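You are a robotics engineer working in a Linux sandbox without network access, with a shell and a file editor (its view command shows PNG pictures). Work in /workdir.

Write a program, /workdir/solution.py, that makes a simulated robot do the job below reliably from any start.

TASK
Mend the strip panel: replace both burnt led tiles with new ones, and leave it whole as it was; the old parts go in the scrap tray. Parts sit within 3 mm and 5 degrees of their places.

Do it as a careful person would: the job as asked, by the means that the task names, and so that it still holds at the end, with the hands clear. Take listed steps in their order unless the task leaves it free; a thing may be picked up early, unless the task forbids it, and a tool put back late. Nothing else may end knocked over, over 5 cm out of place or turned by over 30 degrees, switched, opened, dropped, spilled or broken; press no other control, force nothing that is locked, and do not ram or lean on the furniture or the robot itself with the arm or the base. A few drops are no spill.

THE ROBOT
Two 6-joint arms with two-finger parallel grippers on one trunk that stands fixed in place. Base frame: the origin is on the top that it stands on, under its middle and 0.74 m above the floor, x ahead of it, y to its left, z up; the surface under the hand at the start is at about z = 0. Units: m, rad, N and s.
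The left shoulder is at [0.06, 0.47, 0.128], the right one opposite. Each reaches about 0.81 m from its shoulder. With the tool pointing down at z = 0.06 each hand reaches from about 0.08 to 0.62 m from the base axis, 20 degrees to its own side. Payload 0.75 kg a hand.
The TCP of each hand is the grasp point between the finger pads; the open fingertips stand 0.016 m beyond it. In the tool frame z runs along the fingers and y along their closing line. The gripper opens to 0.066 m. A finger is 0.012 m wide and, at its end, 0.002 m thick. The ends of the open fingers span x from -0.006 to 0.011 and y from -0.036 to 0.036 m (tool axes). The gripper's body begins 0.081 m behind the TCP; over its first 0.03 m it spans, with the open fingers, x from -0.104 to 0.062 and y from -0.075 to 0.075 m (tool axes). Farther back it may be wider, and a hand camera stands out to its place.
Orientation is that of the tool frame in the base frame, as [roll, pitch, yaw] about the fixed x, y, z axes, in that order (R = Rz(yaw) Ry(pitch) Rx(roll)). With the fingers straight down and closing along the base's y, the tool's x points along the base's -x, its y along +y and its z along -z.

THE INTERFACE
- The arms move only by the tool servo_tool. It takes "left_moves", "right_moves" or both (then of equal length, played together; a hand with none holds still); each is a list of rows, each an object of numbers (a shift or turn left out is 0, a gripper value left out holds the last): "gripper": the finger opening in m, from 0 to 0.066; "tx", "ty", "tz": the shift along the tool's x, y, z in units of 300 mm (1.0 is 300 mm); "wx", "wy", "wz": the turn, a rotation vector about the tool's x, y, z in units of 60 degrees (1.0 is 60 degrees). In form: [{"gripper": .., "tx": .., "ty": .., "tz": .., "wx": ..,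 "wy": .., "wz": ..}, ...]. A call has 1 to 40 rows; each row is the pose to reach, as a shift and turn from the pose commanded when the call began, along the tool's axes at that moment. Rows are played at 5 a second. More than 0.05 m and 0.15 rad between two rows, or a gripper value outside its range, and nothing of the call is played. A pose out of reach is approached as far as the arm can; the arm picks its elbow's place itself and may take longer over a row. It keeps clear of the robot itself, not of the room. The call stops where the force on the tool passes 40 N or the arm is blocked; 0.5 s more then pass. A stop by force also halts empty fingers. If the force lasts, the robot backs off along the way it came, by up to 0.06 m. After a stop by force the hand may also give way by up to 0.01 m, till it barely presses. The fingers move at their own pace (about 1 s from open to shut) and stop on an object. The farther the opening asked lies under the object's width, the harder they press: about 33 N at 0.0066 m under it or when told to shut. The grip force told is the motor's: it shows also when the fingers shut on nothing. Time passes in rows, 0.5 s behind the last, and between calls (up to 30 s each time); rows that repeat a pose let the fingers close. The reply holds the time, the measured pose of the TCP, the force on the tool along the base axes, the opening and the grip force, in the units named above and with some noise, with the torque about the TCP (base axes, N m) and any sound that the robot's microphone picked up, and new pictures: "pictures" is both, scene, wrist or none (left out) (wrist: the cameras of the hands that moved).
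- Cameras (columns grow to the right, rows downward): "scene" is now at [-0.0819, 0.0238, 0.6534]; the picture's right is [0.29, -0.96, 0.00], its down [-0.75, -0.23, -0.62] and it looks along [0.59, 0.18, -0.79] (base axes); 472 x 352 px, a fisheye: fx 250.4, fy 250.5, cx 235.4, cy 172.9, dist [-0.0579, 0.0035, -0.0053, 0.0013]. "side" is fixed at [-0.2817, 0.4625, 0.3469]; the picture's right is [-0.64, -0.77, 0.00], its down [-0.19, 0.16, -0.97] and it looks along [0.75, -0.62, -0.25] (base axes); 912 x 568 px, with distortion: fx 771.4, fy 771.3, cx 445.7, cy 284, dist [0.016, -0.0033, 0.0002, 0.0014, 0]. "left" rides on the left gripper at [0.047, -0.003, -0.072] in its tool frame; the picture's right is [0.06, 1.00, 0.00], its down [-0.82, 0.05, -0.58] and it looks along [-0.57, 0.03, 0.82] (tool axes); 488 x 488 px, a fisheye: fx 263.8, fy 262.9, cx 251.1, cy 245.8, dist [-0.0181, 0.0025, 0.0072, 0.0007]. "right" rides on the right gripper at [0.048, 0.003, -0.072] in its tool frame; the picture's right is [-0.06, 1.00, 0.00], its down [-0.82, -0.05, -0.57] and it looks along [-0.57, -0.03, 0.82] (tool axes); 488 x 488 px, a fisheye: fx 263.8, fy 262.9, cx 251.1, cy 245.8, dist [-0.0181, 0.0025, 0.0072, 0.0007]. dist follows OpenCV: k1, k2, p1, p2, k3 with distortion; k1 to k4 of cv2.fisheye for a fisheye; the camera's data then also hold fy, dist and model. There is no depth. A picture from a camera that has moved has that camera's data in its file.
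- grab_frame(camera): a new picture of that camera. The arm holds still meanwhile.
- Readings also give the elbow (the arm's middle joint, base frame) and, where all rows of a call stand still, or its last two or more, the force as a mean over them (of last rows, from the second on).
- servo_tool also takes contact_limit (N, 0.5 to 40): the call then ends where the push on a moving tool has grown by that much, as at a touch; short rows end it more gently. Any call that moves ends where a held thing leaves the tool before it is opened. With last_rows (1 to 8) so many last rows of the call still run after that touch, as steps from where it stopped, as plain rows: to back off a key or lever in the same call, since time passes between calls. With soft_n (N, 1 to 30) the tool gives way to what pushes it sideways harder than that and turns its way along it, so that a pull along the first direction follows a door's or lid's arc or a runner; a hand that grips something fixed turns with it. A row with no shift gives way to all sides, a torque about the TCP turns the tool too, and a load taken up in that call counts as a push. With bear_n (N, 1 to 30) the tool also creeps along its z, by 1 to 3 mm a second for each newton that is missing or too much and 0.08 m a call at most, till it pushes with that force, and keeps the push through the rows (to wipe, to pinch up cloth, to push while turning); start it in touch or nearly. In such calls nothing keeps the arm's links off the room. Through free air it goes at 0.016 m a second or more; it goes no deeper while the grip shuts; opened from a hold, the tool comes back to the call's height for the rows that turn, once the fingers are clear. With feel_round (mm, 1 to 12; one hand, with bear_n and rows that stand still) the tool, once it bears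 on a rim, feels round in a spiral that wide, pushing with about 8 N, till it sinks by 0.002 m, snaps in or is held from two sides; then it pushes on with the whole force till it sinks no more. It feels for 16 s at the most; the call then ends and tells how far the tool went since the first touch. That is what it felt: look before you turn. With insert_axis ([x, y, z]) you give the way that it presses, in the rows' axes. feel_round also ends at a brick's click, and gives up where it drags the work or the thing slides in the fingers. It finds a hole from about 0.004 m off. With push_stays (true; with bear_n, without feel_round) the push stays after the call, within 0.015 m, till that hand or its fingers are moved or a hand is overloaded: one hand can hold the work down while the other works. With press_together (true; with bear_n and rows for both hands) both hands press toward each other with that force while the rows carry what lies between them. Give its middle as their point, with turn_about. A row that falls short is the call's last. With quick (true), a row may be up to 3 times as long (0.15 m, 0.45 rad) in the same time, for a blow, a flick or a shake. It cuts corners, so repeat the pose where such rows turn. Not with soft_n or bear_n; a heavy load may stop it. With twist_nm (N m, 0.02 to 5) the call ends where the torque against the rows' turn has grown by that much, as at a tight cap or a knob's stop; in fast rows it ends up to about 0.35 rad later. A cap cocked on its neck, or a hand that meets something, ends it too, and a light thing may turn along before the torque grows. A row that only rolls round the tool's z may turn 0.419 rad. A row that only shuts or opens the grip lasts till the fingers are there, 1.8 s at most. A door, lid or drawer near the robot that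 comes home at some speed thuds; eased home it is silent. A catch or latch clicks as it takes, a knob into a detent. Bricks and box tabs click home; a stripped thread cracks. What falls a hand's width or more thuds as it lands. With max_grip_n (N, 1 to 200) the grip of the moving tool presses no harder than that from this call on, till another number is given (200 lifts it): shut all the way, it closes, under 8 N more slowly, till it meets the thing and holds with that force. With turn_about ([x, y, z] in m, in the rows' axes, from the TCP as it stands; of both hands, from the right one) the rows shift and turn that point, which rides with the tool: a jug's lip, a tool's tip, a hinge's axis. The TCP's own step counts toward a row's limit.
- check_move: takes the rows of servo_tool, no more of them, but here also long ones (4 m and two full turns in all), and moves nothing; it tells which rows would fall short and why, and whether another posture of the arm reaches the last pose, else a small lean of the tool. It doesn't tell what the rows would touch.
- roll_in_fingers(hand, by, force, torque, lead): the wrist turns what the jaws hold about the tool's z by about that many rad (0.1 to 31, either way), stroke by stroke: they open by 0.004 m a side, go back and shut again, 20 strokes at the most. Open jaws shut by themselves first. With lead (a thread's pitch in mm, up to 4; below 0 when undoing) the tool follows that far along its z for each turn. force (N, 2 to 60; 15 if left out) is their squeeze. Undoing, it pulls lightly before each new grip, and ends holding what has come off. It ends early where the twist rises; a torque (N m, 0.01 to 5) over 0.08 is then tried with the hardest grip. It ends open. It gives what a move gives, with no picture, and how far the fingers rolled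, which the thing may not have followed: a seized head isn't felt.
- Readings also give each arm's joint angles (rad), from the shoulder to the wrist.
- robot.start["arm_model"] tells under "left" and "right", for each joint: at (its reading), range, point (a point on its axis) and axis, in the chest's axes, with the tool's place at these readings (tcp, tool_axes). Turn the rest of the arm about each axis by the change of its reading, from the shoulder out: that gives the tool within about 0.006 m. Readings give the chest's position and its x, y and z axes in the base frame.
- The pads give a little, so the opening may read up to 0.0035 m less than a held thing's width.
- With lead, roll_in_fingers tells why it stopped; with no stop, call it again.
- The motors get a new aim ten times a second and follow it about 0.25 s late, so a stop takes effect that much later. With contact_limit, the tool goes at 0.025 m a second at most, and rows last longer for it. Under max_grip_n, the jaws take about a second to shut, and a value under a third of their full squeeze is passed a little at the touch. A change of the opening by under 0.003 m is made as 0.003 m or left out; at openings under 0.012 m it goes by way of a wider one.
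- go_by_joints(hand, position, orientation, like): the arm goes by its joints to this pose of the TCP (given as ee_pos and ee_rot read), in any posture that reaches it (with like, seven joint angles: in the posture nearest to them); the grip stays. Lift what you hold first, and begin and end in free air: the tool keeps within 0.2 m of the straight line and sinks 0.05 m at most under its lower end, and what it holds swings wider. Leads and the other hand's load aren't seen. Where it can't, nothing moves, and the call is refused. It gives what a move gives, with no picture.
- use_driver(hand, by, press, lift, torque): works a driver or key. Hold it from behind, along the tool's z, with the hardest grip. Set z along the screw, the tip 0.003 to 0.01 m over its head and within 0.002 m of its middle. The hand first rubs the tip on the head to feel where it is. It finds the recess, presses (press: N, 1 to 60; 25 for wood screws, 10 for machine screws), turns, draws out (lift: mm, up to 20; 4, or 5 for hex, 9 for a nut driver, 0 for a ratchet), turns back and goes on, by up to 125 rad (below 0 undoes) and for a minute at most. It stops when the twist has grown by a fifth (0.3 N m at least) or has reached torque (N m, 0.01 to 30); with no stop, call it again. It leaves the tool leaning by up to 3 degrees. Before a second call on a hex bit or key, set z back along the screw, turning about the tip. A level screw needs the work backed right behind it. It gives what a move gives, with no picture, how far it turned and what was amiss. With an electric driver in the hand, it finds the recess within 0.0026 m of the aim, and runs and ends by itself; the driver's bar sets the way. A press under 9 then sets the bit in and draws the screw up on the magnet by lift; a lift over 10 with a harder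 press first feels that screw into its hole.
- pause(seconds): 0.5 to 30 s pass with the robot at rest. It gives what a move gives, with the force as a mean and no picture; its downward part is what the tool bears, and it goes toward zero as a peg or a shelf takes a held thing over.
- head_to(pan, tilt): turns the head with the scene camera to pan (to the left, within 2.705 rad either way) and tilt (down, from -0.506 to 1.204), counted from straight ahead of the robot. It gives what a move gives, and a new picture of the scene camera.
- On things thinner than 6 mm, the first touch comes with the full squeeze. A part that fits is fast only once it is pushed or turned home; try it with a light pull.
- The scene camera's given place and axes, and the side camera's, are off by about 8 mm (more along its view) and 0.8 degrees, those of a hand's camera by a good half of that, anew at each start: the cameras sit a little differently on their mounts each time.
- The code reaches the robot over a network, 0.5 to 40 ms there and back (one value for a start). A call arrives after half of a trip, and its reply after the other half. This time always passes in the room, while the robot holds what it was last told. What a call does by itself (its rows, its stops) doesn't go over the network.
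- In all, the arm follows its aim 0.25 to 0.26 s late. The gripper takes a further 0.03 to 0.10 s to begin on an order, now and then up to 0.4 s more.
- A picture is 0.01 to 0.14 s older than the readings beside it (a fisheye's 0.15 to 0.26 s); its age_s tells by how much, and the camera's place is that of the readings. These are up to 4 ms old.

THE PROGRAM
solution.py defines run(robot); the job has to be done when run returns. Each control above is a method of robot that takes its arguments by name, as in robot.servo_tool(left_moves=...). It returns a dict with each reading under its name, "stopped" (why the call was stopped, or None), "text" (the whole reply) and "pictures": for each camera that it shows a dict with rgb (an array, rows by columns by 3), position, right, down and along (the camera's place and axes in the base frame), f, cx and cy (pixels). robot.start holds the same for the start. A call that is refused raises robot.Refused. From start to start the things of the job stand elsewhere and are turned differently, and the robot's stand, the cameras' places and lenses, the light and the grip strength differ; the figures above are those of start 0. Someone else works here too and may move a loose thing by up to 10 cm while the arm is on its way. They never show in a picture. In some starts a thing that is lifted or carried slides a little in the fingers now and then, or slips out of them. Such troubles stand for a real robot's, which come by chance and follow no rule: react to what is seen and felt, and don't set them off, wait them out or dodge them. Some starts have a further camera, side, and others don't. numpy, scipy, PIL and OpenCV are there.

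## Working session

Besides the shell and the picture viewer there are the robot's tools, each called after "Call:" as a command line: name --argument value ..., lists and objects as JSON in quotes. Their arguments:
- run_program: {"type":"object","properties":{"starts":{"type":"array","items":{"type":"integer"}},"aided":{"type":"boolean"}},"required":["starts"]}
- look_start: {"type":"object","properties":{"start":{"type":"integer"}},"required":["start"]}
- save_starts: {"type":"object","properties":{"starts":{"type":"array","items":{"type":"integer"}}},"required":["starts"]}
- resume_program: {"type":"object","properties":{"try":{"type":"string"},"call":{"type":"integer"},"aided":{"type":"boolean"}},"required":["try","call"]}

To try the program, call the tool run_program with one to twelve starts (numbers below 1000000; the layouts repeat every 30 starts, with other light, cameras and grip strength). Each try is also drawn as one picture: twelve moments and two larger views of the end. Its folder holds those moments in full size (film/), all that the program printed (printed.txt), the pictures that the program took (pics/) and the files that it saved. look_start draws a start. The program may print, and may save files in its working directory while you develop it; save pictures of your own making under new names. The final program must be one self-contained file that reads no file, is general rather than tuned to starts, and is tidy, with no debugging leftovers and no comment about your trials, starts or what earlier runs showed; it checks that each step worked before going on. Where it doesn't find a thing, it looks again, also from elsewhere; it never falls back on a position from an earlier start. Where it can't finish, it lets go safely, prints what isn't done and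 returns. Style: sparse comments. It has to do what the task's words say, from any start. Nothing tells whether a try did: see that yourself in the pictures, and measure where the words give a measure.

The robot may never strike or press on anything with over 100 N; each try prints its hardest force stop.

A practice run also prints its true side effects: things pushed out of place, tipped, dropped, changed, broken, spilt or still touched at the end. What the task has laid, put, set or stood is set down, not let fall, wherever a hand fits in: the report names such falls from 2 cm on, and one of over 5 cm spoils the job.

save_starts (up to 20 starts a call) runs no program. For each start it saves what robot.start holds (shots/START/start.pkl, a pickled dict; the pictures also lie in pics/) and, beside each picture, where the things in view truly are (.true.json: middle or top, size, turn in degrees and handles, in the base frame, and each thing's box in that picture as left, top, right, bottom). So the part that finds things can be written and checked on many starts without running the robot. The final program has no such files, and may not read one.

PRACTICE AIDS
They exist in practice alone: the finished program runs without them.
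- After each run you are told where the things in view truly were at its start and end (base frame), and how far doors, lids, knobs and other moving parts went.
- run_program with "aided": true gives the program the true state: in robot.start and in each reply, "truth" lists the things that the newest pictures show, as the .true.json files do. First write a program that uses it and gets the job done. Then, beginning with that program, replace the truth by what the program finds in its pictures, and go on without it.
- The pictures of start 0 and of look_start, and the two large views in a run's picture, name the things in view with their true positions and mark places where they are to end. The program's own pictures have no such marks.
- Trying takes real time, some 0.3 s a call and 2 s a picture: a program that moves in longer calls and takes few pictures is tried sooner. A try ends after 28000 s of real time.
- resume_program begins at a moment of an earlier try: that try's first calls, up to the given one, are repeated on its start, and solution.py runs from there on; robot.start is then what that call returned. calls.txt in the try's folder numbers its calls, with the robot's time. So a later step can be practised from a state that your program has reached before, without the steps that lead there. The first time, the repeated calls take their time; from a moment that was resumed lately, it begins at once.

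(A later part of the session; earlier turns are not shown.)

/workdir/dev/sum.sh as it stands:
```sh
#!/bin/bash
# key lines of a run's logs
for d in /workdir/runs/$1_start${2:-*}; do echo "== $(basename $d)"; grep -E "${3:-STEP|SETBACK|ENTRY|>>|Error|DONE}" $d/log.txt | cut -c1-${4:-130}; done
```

```bash
cd /workdir; dev/sum.sh 016 '*' "STEP|SETBACK|ENTRY|>>|Error|DONE" 100 | grep -v "STEP scrap\|STEP mask off"
```

```text
== 016_start0
 41    >> heard: pop
 72    >> heard: pop
 96 STEP tile 0
136 ENTRY True [-0.3 -0.4 4.3|0.4 -0.1 0.2] [-0.2 1.1 2.0]
144    >> stops so far: 1, the hardest at 40 N / stopped in row 1 (right hand): the force on the too
145    >> stops so far: 1, the hardest at 40 N
145 SETBACK fit the part does not snap in
146    >> stops so far: 1, the hardest at 40 N
147    >> stops so far: 1, the hardest at 40 N
148    >> stops so far: 1, the hardest at 40 N
149    >> stops so far: 1, the hardest at 40 N
150    >> stops so far: 1, the hardest at 40 N
151    >> stops so far: 1, the hardest at 40 N
152    >> stops so far: 1, the hardest at 40 N
153    >> stops so far: 1, the hardest at 40 N
154    >> stops so far: 1, the hardest at 40 N
155    >> stops so far: 1, the hardest at 40 N
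156    >> stops so far: 1, the hardest at 40 N
157    >> stops so far: 1, the hardest at 40 N
158    >> stops so far: 1, the hardest at 40 N
159    >> stops so far: 1, the hardest at 40 N
160    >> stops so far: 1, the hardest at 40 N
162    >> stops so far: 1, the hardest at 40 N
163    >> stops so far: 1, the hardest at 40 N
165    >> stops so far: 1, the hardest at 40 N
166    >> stops so far: 1, the hardest at 40 N
168    >> stops so far: 1, the hardest at 40 N
169    >> stops so far: 1, the hardest at 40 N
170    >> stops so far: 1, the hardest at 40 N
171    >> stops so far: 1, the hardest at 40 N
172    >> stops so far: 1, the hardest at 40 N
173    >> stops so far: 1, the hardest at 40 N
174    >> stops so far: 1, the hardest at 40 N
175    >> stops so far: 1, the hardest at 40 N
176    >> stops so far: 1, the hardest at 40 N
177    >> stops so far: 1, the hardest at 40 N
178    >> stops so far: 1, the hardest at 40 N
179    >> stops so far: 1, the hardest at 40 N
180    >> stops so far: 1, the hardest at 40 N
182    >> stops so far: 1, the hardest at 40 N
183    >> stops so far: 1, the hardest at 40 N
184    >> stops so far: 1, the hardest at 40 N
186    >> stops so far: 1, the hardest at 40 N
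187    >> stops so far: 1, the hardest at 40 N
188    >> stops so far: 1, the hardest at 40 N
189    >> stops so far: 1, the hardest at 40 N
190    >> stops so far: 1, the hardest at 40 N
191    >> stops so far: 1, the hardest at 40 N
192    >> stops so far: 1, the hardest at 40 N
193    >> stops so far: 1, the hardest at 40 N
194    >> stops so far: 1, the hardest at 40 N
195    >> stops so far: 1, the hardest at 40 N
196    >> stops so far: 1, the hardest at 40 N
197    >> stops so far: 1, the hardest at 40 N
198    >> stops so far: 1, the hardest at 40 N
199    >> stops so far: 1, the hardest at 40 N
199 ENTRY True [-0.0 -0.3 4.1|0.2 -0.2 0.0] [0.3 -0.1 1.3]
200    >> stops so far: 1, the hardest at 40 N
201    >> stops so far: 1, the hardest at 40 N
202    >> stops so far: 1, the hardest at 40 N
203    >> stops so far: 1, the hardest at 40 N
204    >> stops so far: 1, the hardest at 40 N
205    >> stops so far: 1, the hardest at 40 N
206    >> stops so far: 1, the hardest at 40 N
207    >> stops so far: 1, the hardest at 40 N
208    >> stops so far: 2, the hardest at 42 N / stopped in row 1 (right hand): the force on the too
209    >> stops so far: 2, the hardest at 42 N
209 SETBACK fit the part does not snap in
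210    >> stops so far: 2, the hardest at 42 N
211    >> stops so far: 2, the hardest at 42 N
212    >> stops so far: 2, the hardest at 42 N
213    >> stops so far: 2, the hardest at 42 N
214    >> stops so far: 2, the hardest at 42 N
215    >> stops so far: 2, the hardest at 42 N
216    >> stops so far: 2, the hardest at 42 N
217    >> stops so far: 2, the hardest at 42 N
218    >> stops so far: 2, the hardest at 42 N
219    >> stops so far: 2, the hardest at 42 N
220    >> stops so far: 2, the hardest at 42 N
221    >> stops so far: 2, the hardest at 42 N
222    >> stops so far: 2, the hardest at 42 N
224    >> stops so far: 2, the hardest at 42 N
225    >> stops so far: 2, the hardest at 42 N
227    >> stops so far: 2, the hardest at 42 N
228    >> stops so far: 2, the hardest at 42 N
229    >> stops so far: 2, the hardest at 42 N
230    >> stops so far: 2, the hardest at 42 N
231    >> stops so far: 2, the hardest at 42 N
232    >> stops so far: 2, the hardest at 42 N
233    >> stops so far: 2, the hardest at 42 N
234    >> stops so far: 2, the hardest at 42 N
235    >> stops so far: 2, the hardest at 42 N
236    >> stops so far: 2, the hardest at 42 N
237    >> stops so far: 2, the hardest at 42 N
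238    >> stops so far: 2, the hardest at 42 N
239    >> stops so far: 2, the hardest at 42 N
240    >> stops so far: 2, the hardest at 42 N
242    >> stops so far: 2, the hardest at 42 N
243    >> stops so far: 2, the hardest at 42 N
244    >> stops so far: 2, the hardest at 42 N
246    >> stops so far: 2, the hardest at 42 N
247    >> stops so far: 2, the hardest at 42 N
248    >> stops so far: 2, the hardest at 42 N
249    >> stops so far: 2, the hardest at 42 N
250    >> stops so far: 2, the hardest at 42 N
251    >> stops so far: 2, the hardest at 42 N
252    >> stops so far: 2, the hardest at 42 N
253    >> stops so far: 2, the hardest at 42 N
254    >> stops so far: 2, the hardest at 42 N
255    >> stops so far: 2, the hardest at 42 N
256    >> stops so far: 2, the hardest at 42 N
257    >> stops so far: 2, the hardest at 42 N
258    >> stops so far: 2, the hardest at 42 N
259    >> stops so far: 2, the hardest at 42 N
259 ENTRY True [0.3 -0.7 5.3|0.0 -0.1 -0.2] [-1.3 -2.7 9.3]
260    >> stops so far: 2, the hardest at 42 N
261    >> stops so far: 2, the hardest at 42 N
262    >> stops so far: 2, the hardest at 42 N
264    >> stops so far: 2, the hardest at 42 N
265    >> stops so far: 2, the hardest at 42 N
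266    >> stops so far: 2, the hardest at 42 N
268    >> stops so far: 2, the hardest at 42 N
269    >> stops so far: 2, the hardest at 42 N
270    >> stops so far: 2, the hardest at 42 N
271    >> stops so far: 2, the hardest at 42 N
272    >> stops so far: 2, the hardest at 42 N
273    >> stops so far: 2, the hardest at 42 N
274    >> stops so far: 2, the hardest at 42 N
275    >> stops so far: 2, the hardest at 42 N
276    >> stops so far: 2, the hardest at 42 N
277    >> stops so far: 2, the hardest at 42 N
278    >> stops so far: 2, the hardest at 42 N
279    >> stops so far: 2, the hardest at 42 N
280    >> stops so far: 2, the hardest at 42 N
281    >> stops so far: 2, the hardest at 42 N
282    >> stops so far: 2, the hardest at 42 N
283    >> stops so far: 2, the hardest at 42 N
283 ENTRY True [0.0 0.2 5.3|0.4 -0.3 0.1] [-0.5 0.6 10.0]
284    >> stops so far: 2, the hardest at 42 N
284 SETBACK fit the plug is crosswise to its socket
285    >> stops so far: 2, the hardest at 42 N
286    >> stops so far: 2, the hardest at 42 N
287    >> stops so far: 2, the hardest at 42 N
288    >> stops so far: 2, the hardest at 42 N
289    >> stops so far: 2, the hardest at 42 N
290    >> stops so far: 2, the hardest at 42 N
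291    >> stops so far: 2, the hardest at 42 N
292    >> stops so far: 2, the hardest at 42 N
293    >> stops so far: 2, the hardest at 42 N
294    >> stops so far: 2, the hardest at 42 N
295    >> stops so far: 2, the hardest at 42 N
296    >> stops so far: 2, the hardest at 42 N
297    >> stops so far: 2, the hardest at 42 N
298    >> stops so far: 2, the hardest at 42 N
299    >> stops so far: 2, the hardest at 42 N
300    >> stops so far: 2, the hardest at 42 N
302    >> stops so far: 2, the hardest at 42 N
303    >> stops so far: 2, the hardest at 42 N
305    >> stops so far: 2, the hardest at 42 N
306    >> stops so far: 2, the hardest at 42 N
307    >> stops so far: 2, the hardest at 42 N
308    >> stops so far: 2, the hardest at 42 N
309    >> stops so far: 2, the hardest at 42 N
310    >> stops so far: 2, the hardest at 42 N
311    >> stops so far: 2, the hardest at 42 N
312    >> stops so far: 2, the hardest at 42 N
313    >> stops so far: 2, the hardest at 42 N
314    >> stops so far: 2, the hardest at 42 N
315    >> stops so far: 2, the hardest at 42 N
316    >> stops so far: 2, the hardest at 42 N
317    >> stops so far: 2, the hardest at 42 N
319    >> stops so far: 2, the hardest at 42 N
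320    >> stops so far: 2, the hardest at 42 N
321    >> stops so far: 2, the hardest at 42 N
323    >> stops so far: 2, the hardest at 42 N
324    >> stops so far: 2, the hardest at 42 N
325    >> stops so far: 2, the hardest at 42 N
326    >> stops so far: 2, the hardest at 42 N
327    >> stops so far: 2, the hardest at 42 N
328    >> stops so far: 2, the hardest at 42 N
329    >> stops so far: 2, the hardest at 42 N
330    >> stops so far: 2, the hardest at 42 N
331    >> stops so far: 2, the hardest at 42 N
332    >> stops so far: 2, the hardest at 42 N
333    >> stops so far: 2, the hardest at 42 N
334    >> stops so far: 2, the hardest at 42 N
334 ENTRY True [0.5 0.1 4.0|-0.1 -0.5 -0.1] [0.6 -1.1 2.6]
335    >> stops so far: 2, the hardest at 42 N
336    >> stops so far: 2, the hardest at 42 N
337    >> stops so far: 2, the hardest at 42 N
338    >> stops so far: 2, the hardest at 42 N
339    >> heard: snap / stops so far: 2, the hardest at 42 N
340    >> stops so far: 2, the hardest at 42 N
341    >> stops so far: 2, the hardest at 42 N
342    >> stops so far: 2, the hardest at 42 N
343    >> stops so far: 2, the hardest at 42 N
344 STEP mask on 0
345    >> stops so far: 2, the hardest at 42 N
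346    >> stops so far: 2, the hardest at 42 N
348    >> stops so far: 2, the hardest at 42 N
349    >> stops so far: 2, the hardest at 42 N
351    >> stops so far: 2, the hardest at 42 N
352    >> stops so far: 2, the hardest at 42 N
353    >> stops so far: 2, the hardest at 42 N
354    >> stops so far: 2, the hardest at 42 N
355    >> stops so far: 2, the hardest at 42 N
356    >> stops so far: 2, the hardest at 42 N
357    >> stops so far: 2, the hardest at 42 N
358    >> stops so far: 2, the hardest at 42 N
359    >> stops so far: 2, the hardest at 42 N
360    >> stops so far: 2, the hardest at 42 N
361    >> stops so far: 2, the hardest at 42 N
362    >> stops so far: 2, the hardest at 42 N
363    >> stops so far: 2, the hardest at 42 N
364    >> stops so far: 2, the hardest at 42 N
366    >> stops so far: 2, the hardest at 42 N
367    >> stops so far: 2, the hardest at 42 N
368    >> stops so far: 2, the hardest at 42 N
370    >> stops so far: 2, the hardest at 42 N
371    >> stops so far: 2, the hardest at 42 N
372    >> stops so far: 2, the hardest at 42 N
373    >> stops so far: 2, the hardest at 42 N
374    >> stops so far: 2, the hardest at 42 N
375    >> stops so far: 2, the hardest at 42 N
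376    >> stops so far: 2, the hardest at 42 N
377    >> stops so far: 2, the hardest at 42 N
378    >> stops so far: 2, the hardest at 42 N
379    >> stops so far: 2, the hardest at 42 N
380    >> stops so far: 2, the hardest at 42 N
381    >> stops so far: 2, the hardest at 42 N
382    >> stops so far: 2, the hardest at 42 N
383    >> stops so far: 2, the hardest at 42 N
383 ENTRY False [-0.2 0.5 4.0|-0.3 -0.1 0.1] [1.2 0.7 2.6]
384    >> stops so far: 2, the hardest at 42 N
385    >> stops so far: 2, the hardest at 42 N
386    >> stops so far: 2, the hardest at 42 N
387    >> stops so far: 2, the hardest at 42 N
388    >> stops so far: 2, the hardest at 42 N
389    >> stops so far: 2, the hardest at 42 N
390    >> heard: snap / stops so far: 2, the hardest at 42 N
391    >> stops so far: 2, the hardest at 42 N
392    >> stops so far: 2, the hardest at 42 N
393    >> stops so far: 2, the hardest at 42 N
394    >> stops so far: 2, the hardest at 42 N
396    >> stops so far: 2, the hardest at 42 N
398    >> stops so far: 2, the hardest at 42 N
399    >> stops so far: 2, the hardest at 42 N
401    >> stops so far: 2, the hardest at 42 N
402    >> stops so far: 2, the hardest at 42 N
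404    >> stops so far: 2, the hardest at 42 N
405    >> stops so far: 2, the hardest at 42 N
406    >> stops so far: 2, the hardest at 42 N
407    >> stops so far: 2, the hardest at 42 N
408    >> stops so far: 2, the hardest at 42 N
409    >> stops so far: 2, the hardest at 42 N
410    >> stops so far: 2, the hardest at 42 N
411    >> stops so far: 2, the hardest at 42 N
412    >> stops so far: 2, the hardest at 42 N
413    >> stops so far: 2, the hardest at 42 N
414    >> heard: pop / stops so far: 2, the hardest at 42 N
415    >> stops so far: 2, the hardest at 42 N
416    >> stops so far: 2, the hardest at 42 N
417    >> stops so far: 2, the hardest at 42 N
418    >> stops so far: 2, the hardest at 42 N
419    >> stops so far: 2, the hardest at 42 N
420    >> stops so far: 2, the hardest at 42 N
421    >> stops so far: 2, the hardest at 42 N
422    >> stops so far: 2, the hardest at 42 N
423    >> stops so far: 2, the hardest at 42 N
424    >> stops so far: 2, the hardest at 42 N
425    >> stops so far: 2, the hardest at 42 N
426    >> stops so far: 2, the hardest at 42 N
427    >> stops so far: 2, the hardest at 42 N
428    >> stops so far: 2, the hardest at 42 N
429    >> stops so far: 2, the hardest at 42 N
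430    >> stops so far: 2, the hardest at 42 N
431    >> stops so far: 2, the hardest at 42 N
432    >> stops so far: 2, the hardest at 42 N
433    >> stops so far: 2, the hardest at 42 N
434    >> stops so far: 2, the hardest at 42 N
435    >> stops so far: 2, the hardest at 42 N
436    >> stops so far: 2, the hardest at 42 N
437    >> stops so far: 2, the hardest at 42 N
439    >> stops so far: 2, the hardest at 42 N
440    >> stops so far: 2, the hardest at 42 N
442    >> stops so far: 2, the hardest at 42 N
443    >> stops so far: 2, the hardest at 42 N
444    >> stops so far: 2, the hardest at 42 N
445    >> stops so far: 2, the hardest at 42 N
446    >> stops so far: 2, the hardest at 42 N
447    >> stops so far: 2, the hardest at 42 N
448    >> stops so far: 2, the hardest at 42 N
449    >> stops so far: 2, the hardest at 42 N
450    >> stops so far: 2, the hardest at 42 N
451    >> stops so far: 2, the hardest at 42 N
452    >> heard: pop / stops so far: 2, the hardest at 42 N
453    >> stops so far: 2, the hardest at 42 N
454    >> stops so far: 2, the hardest at 42 N
455    >> stops so far: 2, the hardest at 42 N
456    >> stops so far: 2, the hardest at 42 N
457    >> stops so far: 2, the hardest at 42 N
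459    >> stops so far: 2, the hardest at 42 N
460    >> stops so far: 2, the hardest at 42 N
461    >> stops so far: 2, the hardest at 42 N
462    >> stops so far: 2, the hardest at 42 N
463    >> stops so far: 2, the hardest at 42 N
464    >> stops so far: 2, the hardest at 42 N
465    >> stops so far: 2, the hardest at 42 N
466    >> stops so far: 2, the hardest at 42 N
467    >> stops so far: 2, the hardest at 42 N
468    >> stops so far: 2, the hardest at 42 N
469    >> stops so far: 2, the hardest at 42 N
470    >> stops so far: 2, the hardest at 42 N
471    >> stops so far: 2, the hardest at 42 N
473    >> stops so far: 2, the hardest at 42 N
474 STEP tile 4
475    >> stops so far: 2, the hardest at 42 N
477    >> stops so far: 2, the hardest at 42 N
478    >> stops so far: 2, the hardest at 42 N
480    >> stops so far: 2, the hardest at 42 N
481    >> stops so far: 2, the hardest at 42 N
483    >> stops so far: 2, the hardest at 42 N
484    >> stops so far: 2, the hardest at 42 N
485    >> stops so far: 2, the hardest at 42 N
486    >> stops so far: 2, the hardest at 42 N
487    >> stops so far: 2, the hardest at 42 N
488    >> stops so far: 2, the hardest at 42 N
489    >> stops so far: 2, the hardest at 42 N
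490    >> stops so far: 2, the hardest at 42 N
491    >> stops so far: 2, the hardest at 42 N
492    >> stops so far: 2, the hardest at 42 N
493    >> stops so far: 2, the hardest at 42 N
495    >> stops so far: 2, the hardest at 42 N
496    >> stops so far: 2, the hardest at 42 N
497    >> stops so far: 2, the hardest at 42 N
499    >> stops so far: 2, the hardest at 42 N
500    >> stops so far: 2, the hardest at 42 N
501    >> stops so far: 2, the hardest at 42 N
502    >> stops so far: 2, the hardest at 42 N
503    >> stops so far: 2, the hardest at 42 N
504    >> stops so far: 2, the hardest at 42 N
505    >> stops so far: 2, the hardest at 42 N
506    >> stops so far: 2, the hardest at 42 N
507    >> stops so far: 2, the hardest at 42 N
508    >> stops so far: 2, the hardest at 42 N
509    >> stops so far: 2, the hardest at 42 N
510    >> stops so far: 2, the hardest at 42 N
511    >> stops so far: 2, the hardest at 42 N
511 ENTRY True [0.5 1.2 9.4|0.4 -0.3 -0.1] [0.7 0.3 6.9]
512    >> stops so far: 2, the hardest at 42 N
513    >> stops so far: 2, the hardest at 42 N
514    >> stops so far: 2, the hardest at 42 N
516    >> stops so far: 2, the hardest at 42 N
517    >> stops so far: 2, the hardest at 42 N
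518    >> stops so far: 2, the hardest at 42 N
520    >> stops so far: 2, the hardest at 42 N
521    >> stops so far: 2, the hardest at 42 N
522    >> stops so far: 2, the hardest at 42 N
523    >> stops so far: 2, the hardest at 42 N
524    >> stops so far: 2, the hardest at 42 N
525    >> stops so far: 2, the hardest at 42 N
526    >> stops so far: 2, the hardest at 42 N
527    >> stops so far: 2, the hardest at 42 N
528    >> stops so far: 2, the hardest at 42 N
529    >> stops so far: 2, the hardest at 42 N
530    >> stops so far: 2, the hardest at 42 N
531    >> stops so far: 2, the hardest at 42 N
532    >> stops so far: 2, the hardest at 42 N
533    >> stops so far: 2, the hardest at 42 N
534    >> stops so far: 2, the hardest at 42 N
535    >> stops so far: 2, the hardest at 42 N
536    >> stops so far: 2, the hardest at 42 N
537    >> stops so far: 2, the hardest at 42 N
538    >> stops so far: 2, the hardest at 42 N
539    >> stops so far: 2, the hardest at 42 N
539 ENTRY True [0.8 0.5 5.7|0.0 -0.3 -0.0] [0.6 1.2 9.6]
540    >> heard: pop, pop, pop, pop / stops so far: 2, the hardest at 42 N
541    >> heard: snap / stops so far: 2, the hardest at 42 N
542    >> stops so far: 2, the hardest at 42 N
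544    >> stops so far: 2, the hardest at 42 N
545    >> stops so far: 2, the hardest at 42 N
546    >> stops so far: 2, the hardest at 42 N
548    >> stops so far: 2, the hardest at 42 N
549    >> stops so far: 2, the hardest at 42 N
550    >> stops so far: 2, the hardest at 42 N
551    >> stops so far: 2, the hardest at 42 N
552    >> stops so far: 2, the hardest at 42 N
553    >> stops so far: 2, the hardest at 42 N
554    >> stops so far: 2, the hardest at 42 N
555    >> stops so far: 2, the hardest at 42 N
556    >> stops so far: 2, the hardest at 42 N
557    >> stops so far: 2, the hardest at 42 N
558    >> stops so far: 2, the hardest at 42 N
559    >> stops so far: 2, the hardest at 42 N
560    >> stops so far: 2, the hardest at 42 N
561    >> stops so far: 2, the hardest at 42 N
562    >> stops so far: 2, the hardest at 42 N
563    >> stops so far: 2, the hardest at 42 N
564    >> stops so far: 2, the hardest at 42 N
565    >> stops so far: 2, the hardest at 42 N
565 ENTRY True [-0.3 0.1 6.3|0.7 0.2 0.1] [-1.4 -2.5 7.0]
566    >> stops so far: 2, the hardest at 42 N
566 SETBACK fit the plug is crosswise to its socket
567    >> stops so far: 2, the hardest at 42 N
568    >> stops so far: 2, the hardest at 42 N
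569    >> stops so far: 2, the hardest at 42 N
570    >> stops so far: 2, the hardest at 42 N
571    >> stops so far: 2, the hardest at 42 N
572    >> stops so far: 2, the hardest at 42 N
573    >> stops so far: 2, the hardest at 42 N
574    >> stops so far: 2, the hardest at 42 N
575    >> stops so far: 2, the hardest at 42 N
576    >> stops so far: 2, the hardest at 42 N
577    >> stops so far: 2, the hardest at 42 N
578    >> stops so far: 2, the hardest at 42 N
579    >> stops so far: 2, the hardest at 42 N
580    >> stops so far: 2, the hardest at 42 N
581    >> stops so far: 2, the hardest at 42 N
582    >> stops so far: 2, the hardest at 42 N
584    >> stops so far: 2, the hardest at 42 N
585    >> stops so far: 2, the hardest at 42 N
587    >> stops so far: 2, the hardest at 42 N
588    >> stops so far: 2, the hardest at 42 N
589    >> stops so far: 2, the hardest at 42 N
590    >> stops so far: 2, the hardest at 42 N
591    >> stops so far: 2, the hardest at 42 N
592    >> stops so far: 2, the hardest at 42 N
593    >> stops so far: 2, the hardest at 42 N
594    >> stops so far: 2, the hardest at 42 N
595    >> stops so far: 2, the hardest at 42 N
596    >> stops so far: 2, the hardest at 42 N
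597    >> stops so far: 2, the hardest at 42 N
598    >> stops so far: 2, the hardest at 42 N
599    >> stops so far: 2, the hardest at 42 N
601    >> stops so far: 2, the hardest at 42 N
602    >> stops so far: 2, the hardest at 42 N
603    >> stops so far: 2, the hardest at 42 N
605    >> stops so far: 2, the hardest at 42 N
606    >> stops so far: 2, the hardest at 42 N
607    >> stops so far: 2, the hardest at 42 N
608    >> stops so far: 2, the hardest at 42 N
609    >> stops so far: 2, the hardest at 42 N
610    >> stops so far: 2, the hardest at 42 N
611    >> stops so far: 2, the hardest at 42 N
612    >> stops so far: 2, the hardest at 42 N
613    >> stops so far: 2, the hardest at 42 N
614    >> stops so far: 2, the hardest at 42 N
615    >> stops so far: 2, the hardest at 42 N
616    >> stops so far: 2, the hardest at 42 N
617    >> stops so far: 2, the hardest at 42 N
618    >> stops so far: 2, the hardest at 42 N
619    >> stops so far: 2, the hardest at 42 N
619 ENTRY True [0.2 -0.1 4.2|-0.4 -0.1 0.1] [0.4 -0.3 4.0]
620    >> stops so far: 2, the hardest at 42 N
621    >> stops so far: 2, the hardest at 42 N
622    >> stops so far: 2, the hardest at 42 N
623    >> stops so far: 2, the hardest at 42 N
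624    >> stops so far: 2, the hardest at 42 N
625    >> stops so far: 2, the hardest at 42 N
626    >> stops so far: 2, the hardest at 42 N
627    >> heard: snap / stops so far: 2, the hardest at 42 N
628    >> stops so far: 2, the hardest at 42 N
629    >> stops so far: 2, the hardest at 42 N
630    >> stops so far: 2, the hardest at 42 N
631    >> stops so far: 2, the hardest at 42 N
632 STEP mask on 1
633    >> stops so far: 2, the hardest at 42 N
634    >> stops so far: 2, the hardest at 42 N
636    >> stops so far: 2, the hardest at 42 N
637    >> stops so far: 2, the hardest at 42 N
639    >> stops so far: 2, the hardest at 42 N
640    >> stops so far: 2, the hardest at 42 N
641    >> stops so far: 2, the hardest at 42 N
642    >> stops so far: 2, the hardest at 42 N
643    >> stops so far: 2, the hardest at 42 N
644    >> stops so far: 2, the hardest at 42 N
645    >> stops so far: 2, the hardest at 42 N
646    >> stops so far: 2, the hardest at 42 N
647    >> stops so far: 2, the hardest at 42 N
648    >> stops so far: 2, the hardest at 42 N
649    >> stops so far: 2, the hardest at 42 N
650    >> stops so far: 2, the hardest at 42 N
651    >> stops so far: 2, the hardest at 42 N
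653    >> stops so far: 2, the hardest at 42 N
654    >> stops so far: 2, the hardest at 42 N
655    >> stops so far: 2, the hardest at 42 N
657    >> stops so far: 2, the hardest at 42 N
658    >> stops so far: 2, the hardest at 42 N
659    >> stops so far: 2, the hardest at 42 N
660    >> stops so far: 2, the hardest at 42 N
661    >> stops so far: 2, the hardest at 42 N
662    >> stops so far: 2, the hardest at 42 N
662 ENTRY False [1.0 -0.4 25.9|-0.0 0.1 0.0] [0.4 -0.8 7.4]
663    >> stops so far: 2, the hardest at 42 N
664    >> stops so far: 2, the hardest at 42 N
665    >> stops so far: 2, the hardest at 42 N
667    >> stops so far: 2, the hardest at 42 N
668    >> stops so far: 2, the hardest at 42 N
669    >> stops so far: 2, the hardest at 42 N
671    >> stops so far: 2, the hardest at 42 N
672    >> stops so far: 2, the hardest at 42 N
673    >> stops so far: 2, the hardest at 42 N
674    >> stops so far: 2, the hardest at 42 N
674 ENTRY False [-0.1 -0.4 26.6|-0.2 -0.3 -0.2] [-0.3 -1.0 7.2]
675    >> stops so far: 2, the hardest at 42 N
676    >> stops so far: 2, the hardest at 42 N
677    >> stops so far: 2, the hardest at 42 N
679    >> stops so far: 2, the hardest at 42 N
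680    >> stops so far: 2, the hardest at 42 N
681    >> stops so far: 2, the hardest at 42 N
683    >> stops so far: 2, the hardest at 42 N
684    >> stops so far: 2, the hardest at 42 N
685    >> stops so far: 2, the hardest at 42 N
686    >> stops so far: 2, the hardest at 42 N
687    >> stops so far: 2, the hardest at 42 N
688    >> stops so far: 2, the hardest at 42 N
689    >> stops so far: 2, the hardest at 42 N
690    >> stops so far: 2, the hardest at 42 N
691    >> stops so far: 2, the hardest at 42 N
692    >> stops so far: 2, the hardest at 42 N
693    >> stops so far: 2, the hardest at 42 N
694    >> stops so far: 2, the hardest at 42 N
695    >> stops so far: 2, the hardest at 42 N
696    >> stops so far: 2, the hardest at 42 N
697    >> stops so far: 2, the hardest at 42 N
697 ENTRY False [0.5 -0.2 4.4|0.4 -0.0 -0.2] [0.9 -1.4 2.4]
698    >> stops so far: 2, the hardest at 42 N
699    >> stops so far: 2, the hardest at 42 N
700    >> stops so far: 2, the hardest at 42 N
701    >> stops so far: 2, the hardest at 42 N
702    >> stops so far: 2, the hardest at 42 N
703    >> heard: snap, snap / stops so far: 2, the hardest at 42 N
704    >> stops so far: 2, the hardest at 42 N
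705    >> stops so far: 2, the hardest at 42 N
706    >> stops so far: 2, the hardest at 42 N
707    >> stops so far: 2, the hardest at 42 N
709    >> stops so far: 2, the hardest at 42 N
710 DONE
== 016_start1
 39    >> heard: pop
 73    >> heard: pop
 95 STEP tile 0
163 ENTRY True [0.2 -0.6 6.1|0.8 -0.3 0.2] [-0.1 -0.4 7.8]
185 ENTRY True [0.1 -0.6 8.7|0.1 -0.3 0.2] [0.2 -2.1 9.5]
207 ENTRY True [0.3 -0.0 5.3|0.4 0.1 -0.1] [-0.3 -0.4 8.2]
208 SETBACK fit the plug is crosswise to its socket
254 ENTRY True [0.6 0.1 3.4|0.5 0.5 0.2] [-0.6 0.2 0.7]
259    >> heard: snap
264 STEP mask on 0
302 ENTRY False [0.1 -0.0 4.2|0.2 -0.0 -0.1] [-0.7 0.6 1.3]
306    >> heard: snap
332    >> heard: pop
370    >> heard: pop
391 STEP tile 4
432 ENTRY True [-0.0 0.1 2.8|-0.2 -0.3 -0.1] [-1.0 -2.3 1.0]
437    >> heard: snap
442 STEP mask on 1
482 ENTRY False [-0.0 -0.2 4.3|-0.1 -0.0 -0.1] [-0.5 -0.5 1.9]
487    >> heard: snap
494 DONE
== 016_start2
 38    >> heard: pop
 71    >> heard: pop
 96 STEP tile 0
134 ENTRY True [-0.4 -0.4 4.1|-0.2 0.4 -0.1] [0.0 0.4 2.3]
140    >> heard: snap
145 STEP mask on 0
184 ENTRY False [0.0 0.9 3.3|0.2 -0.4 0.1] [0.9 4.0 2.4]
189    >> heard: snap
216    >> heard: pop
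254    >> heard: pop
277 STEP tile 4
326 ENTRY True [0.2 0.1 6.0|-0.7 -0.0 -0.0] [-0.5 -0.3 7.0]
349 ENTRY True [-0.1 -0.0 6.1|-0.8 -0.4 0.1] [1.0 -1.1 8.3]
350 SETBACK fit the plug is crosswise to its socket
399 ENTRY True [0.4 -0.3 3.8|0.0 0.5 -0.2] [0.9 -0.9 1.4]
404    >> heard: snap
409 STEP mask on 1
446 ENTRY False [0.4 -0.5 4.3|-0.0 -0.5 -0.2] [1.1 -0.7 2.5]
452    >> heard: snap
459 DONE
== 016_start3
 38    >> heard: pop
 73    >> heard: pop
 97 STEP tile 0
167 ENTRY True [-0.0 -0.0 5.6|0.6 0.0 0.0] [-1.5 -1.0 10.3]
188 ENTRY True [0.1 -0.3 5.7|0.3 -0.4 0.1] [0.5 1.0 7.0]
189 SETBACK fit the plug is crosswise to its socket
237 ENTRY True [-0.7 -0.2 4.0|-0.3 0.3 -0.1] [1.2 -0.5 5.4]
245    >> heard: snap
250 STEP mask on 0
294 ENTRY False [-0.1 0.1 3.6|-0.4 -0.0 0.1] [-0.1 1.0 1.6]
297    >> heard: snap
322    >> heard: pop
361    >> heard: pop
383 STEP tile 4
425 ENTRY True [-0.1 0.0 2.2|-0.6 0.4 0.1] [-0.9 0.9 1.4]
431    >> heard: snap
436 STEP mask on 1
470 ENTRY False [-0.2 0.9 16.6|0.6 0.1 0.1] [-0.4 -0.4 7.1]
496 ENTRY False [0.9 -0.9 15.3|-0.5 0.0 0.3] [1.1 1.1 8.2]
516 ENTRY False [0.3 0.7 16.9|0.1 0.0 0.3] [1.6 -3.2 6.6]
535 ENTRY False [0.2 0.7 16.1|0.4 0.2 -0.1] [-0.3 -1.8 7.0]
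553 ENTRY False [0.6 0.2 16.5|0.5 -0.1 -0.0] [1.0 -4.3 7.3]
554 SETBACK fit the part does not go in
600 ENTRY False [0.1 -0.3 14.9|0.1 -0.2 0.2] [0.5 0.4 6.9]
619 ENTRY False [1.0 -1.3 15.3|0.1 0.2 0.3] [-0.3 1.9 11.9]
638 ENTRY False [0.6 -0.2 15.4|0.3 0.2 0.0] [1.5 -1.5 11.5]
660 ENTRY False [0.5 0.1 15.2|0.4 0.1 -0.1] [-0.5 -0.3 10.3]
677 ENTRY False [0.8 -0.2 15.6|0.5 -0.3 -0.1] [-1.0 1.0 7.2]
678 SETBACK fit the part does not go in
724 ENTRY False [-0.0 -0.2 13.3|0.2 -0.0 -0.0] [0.6 -4.0 7.2]
744 ENTRY False [0.7 -0.6 13.4|-0.1 0.4 0.2] [0.6 -1.2 6.8]
762 ENTRY False [0.5 0.9 16.6|0.0 -0.2 0.1] [-0.1 -1.6 7.2]
782 ENTRY False [0.2 -0.6 15.6|-0.4 0.3 0.3] [-0.5 1.0 8.2]
809 ENTRY False [0.8 -1.6 15.8|-0.2 -0.2 0.2] [-0.4 0.9 9.5]
810 SETBACK fit the part does not go in
863 ENTRY False [0.2 -0.5 3.2|-0.6 0.3 -0.1] [0.6 -1.2 0.7]
869    >> heard: snap
876 DONE
```

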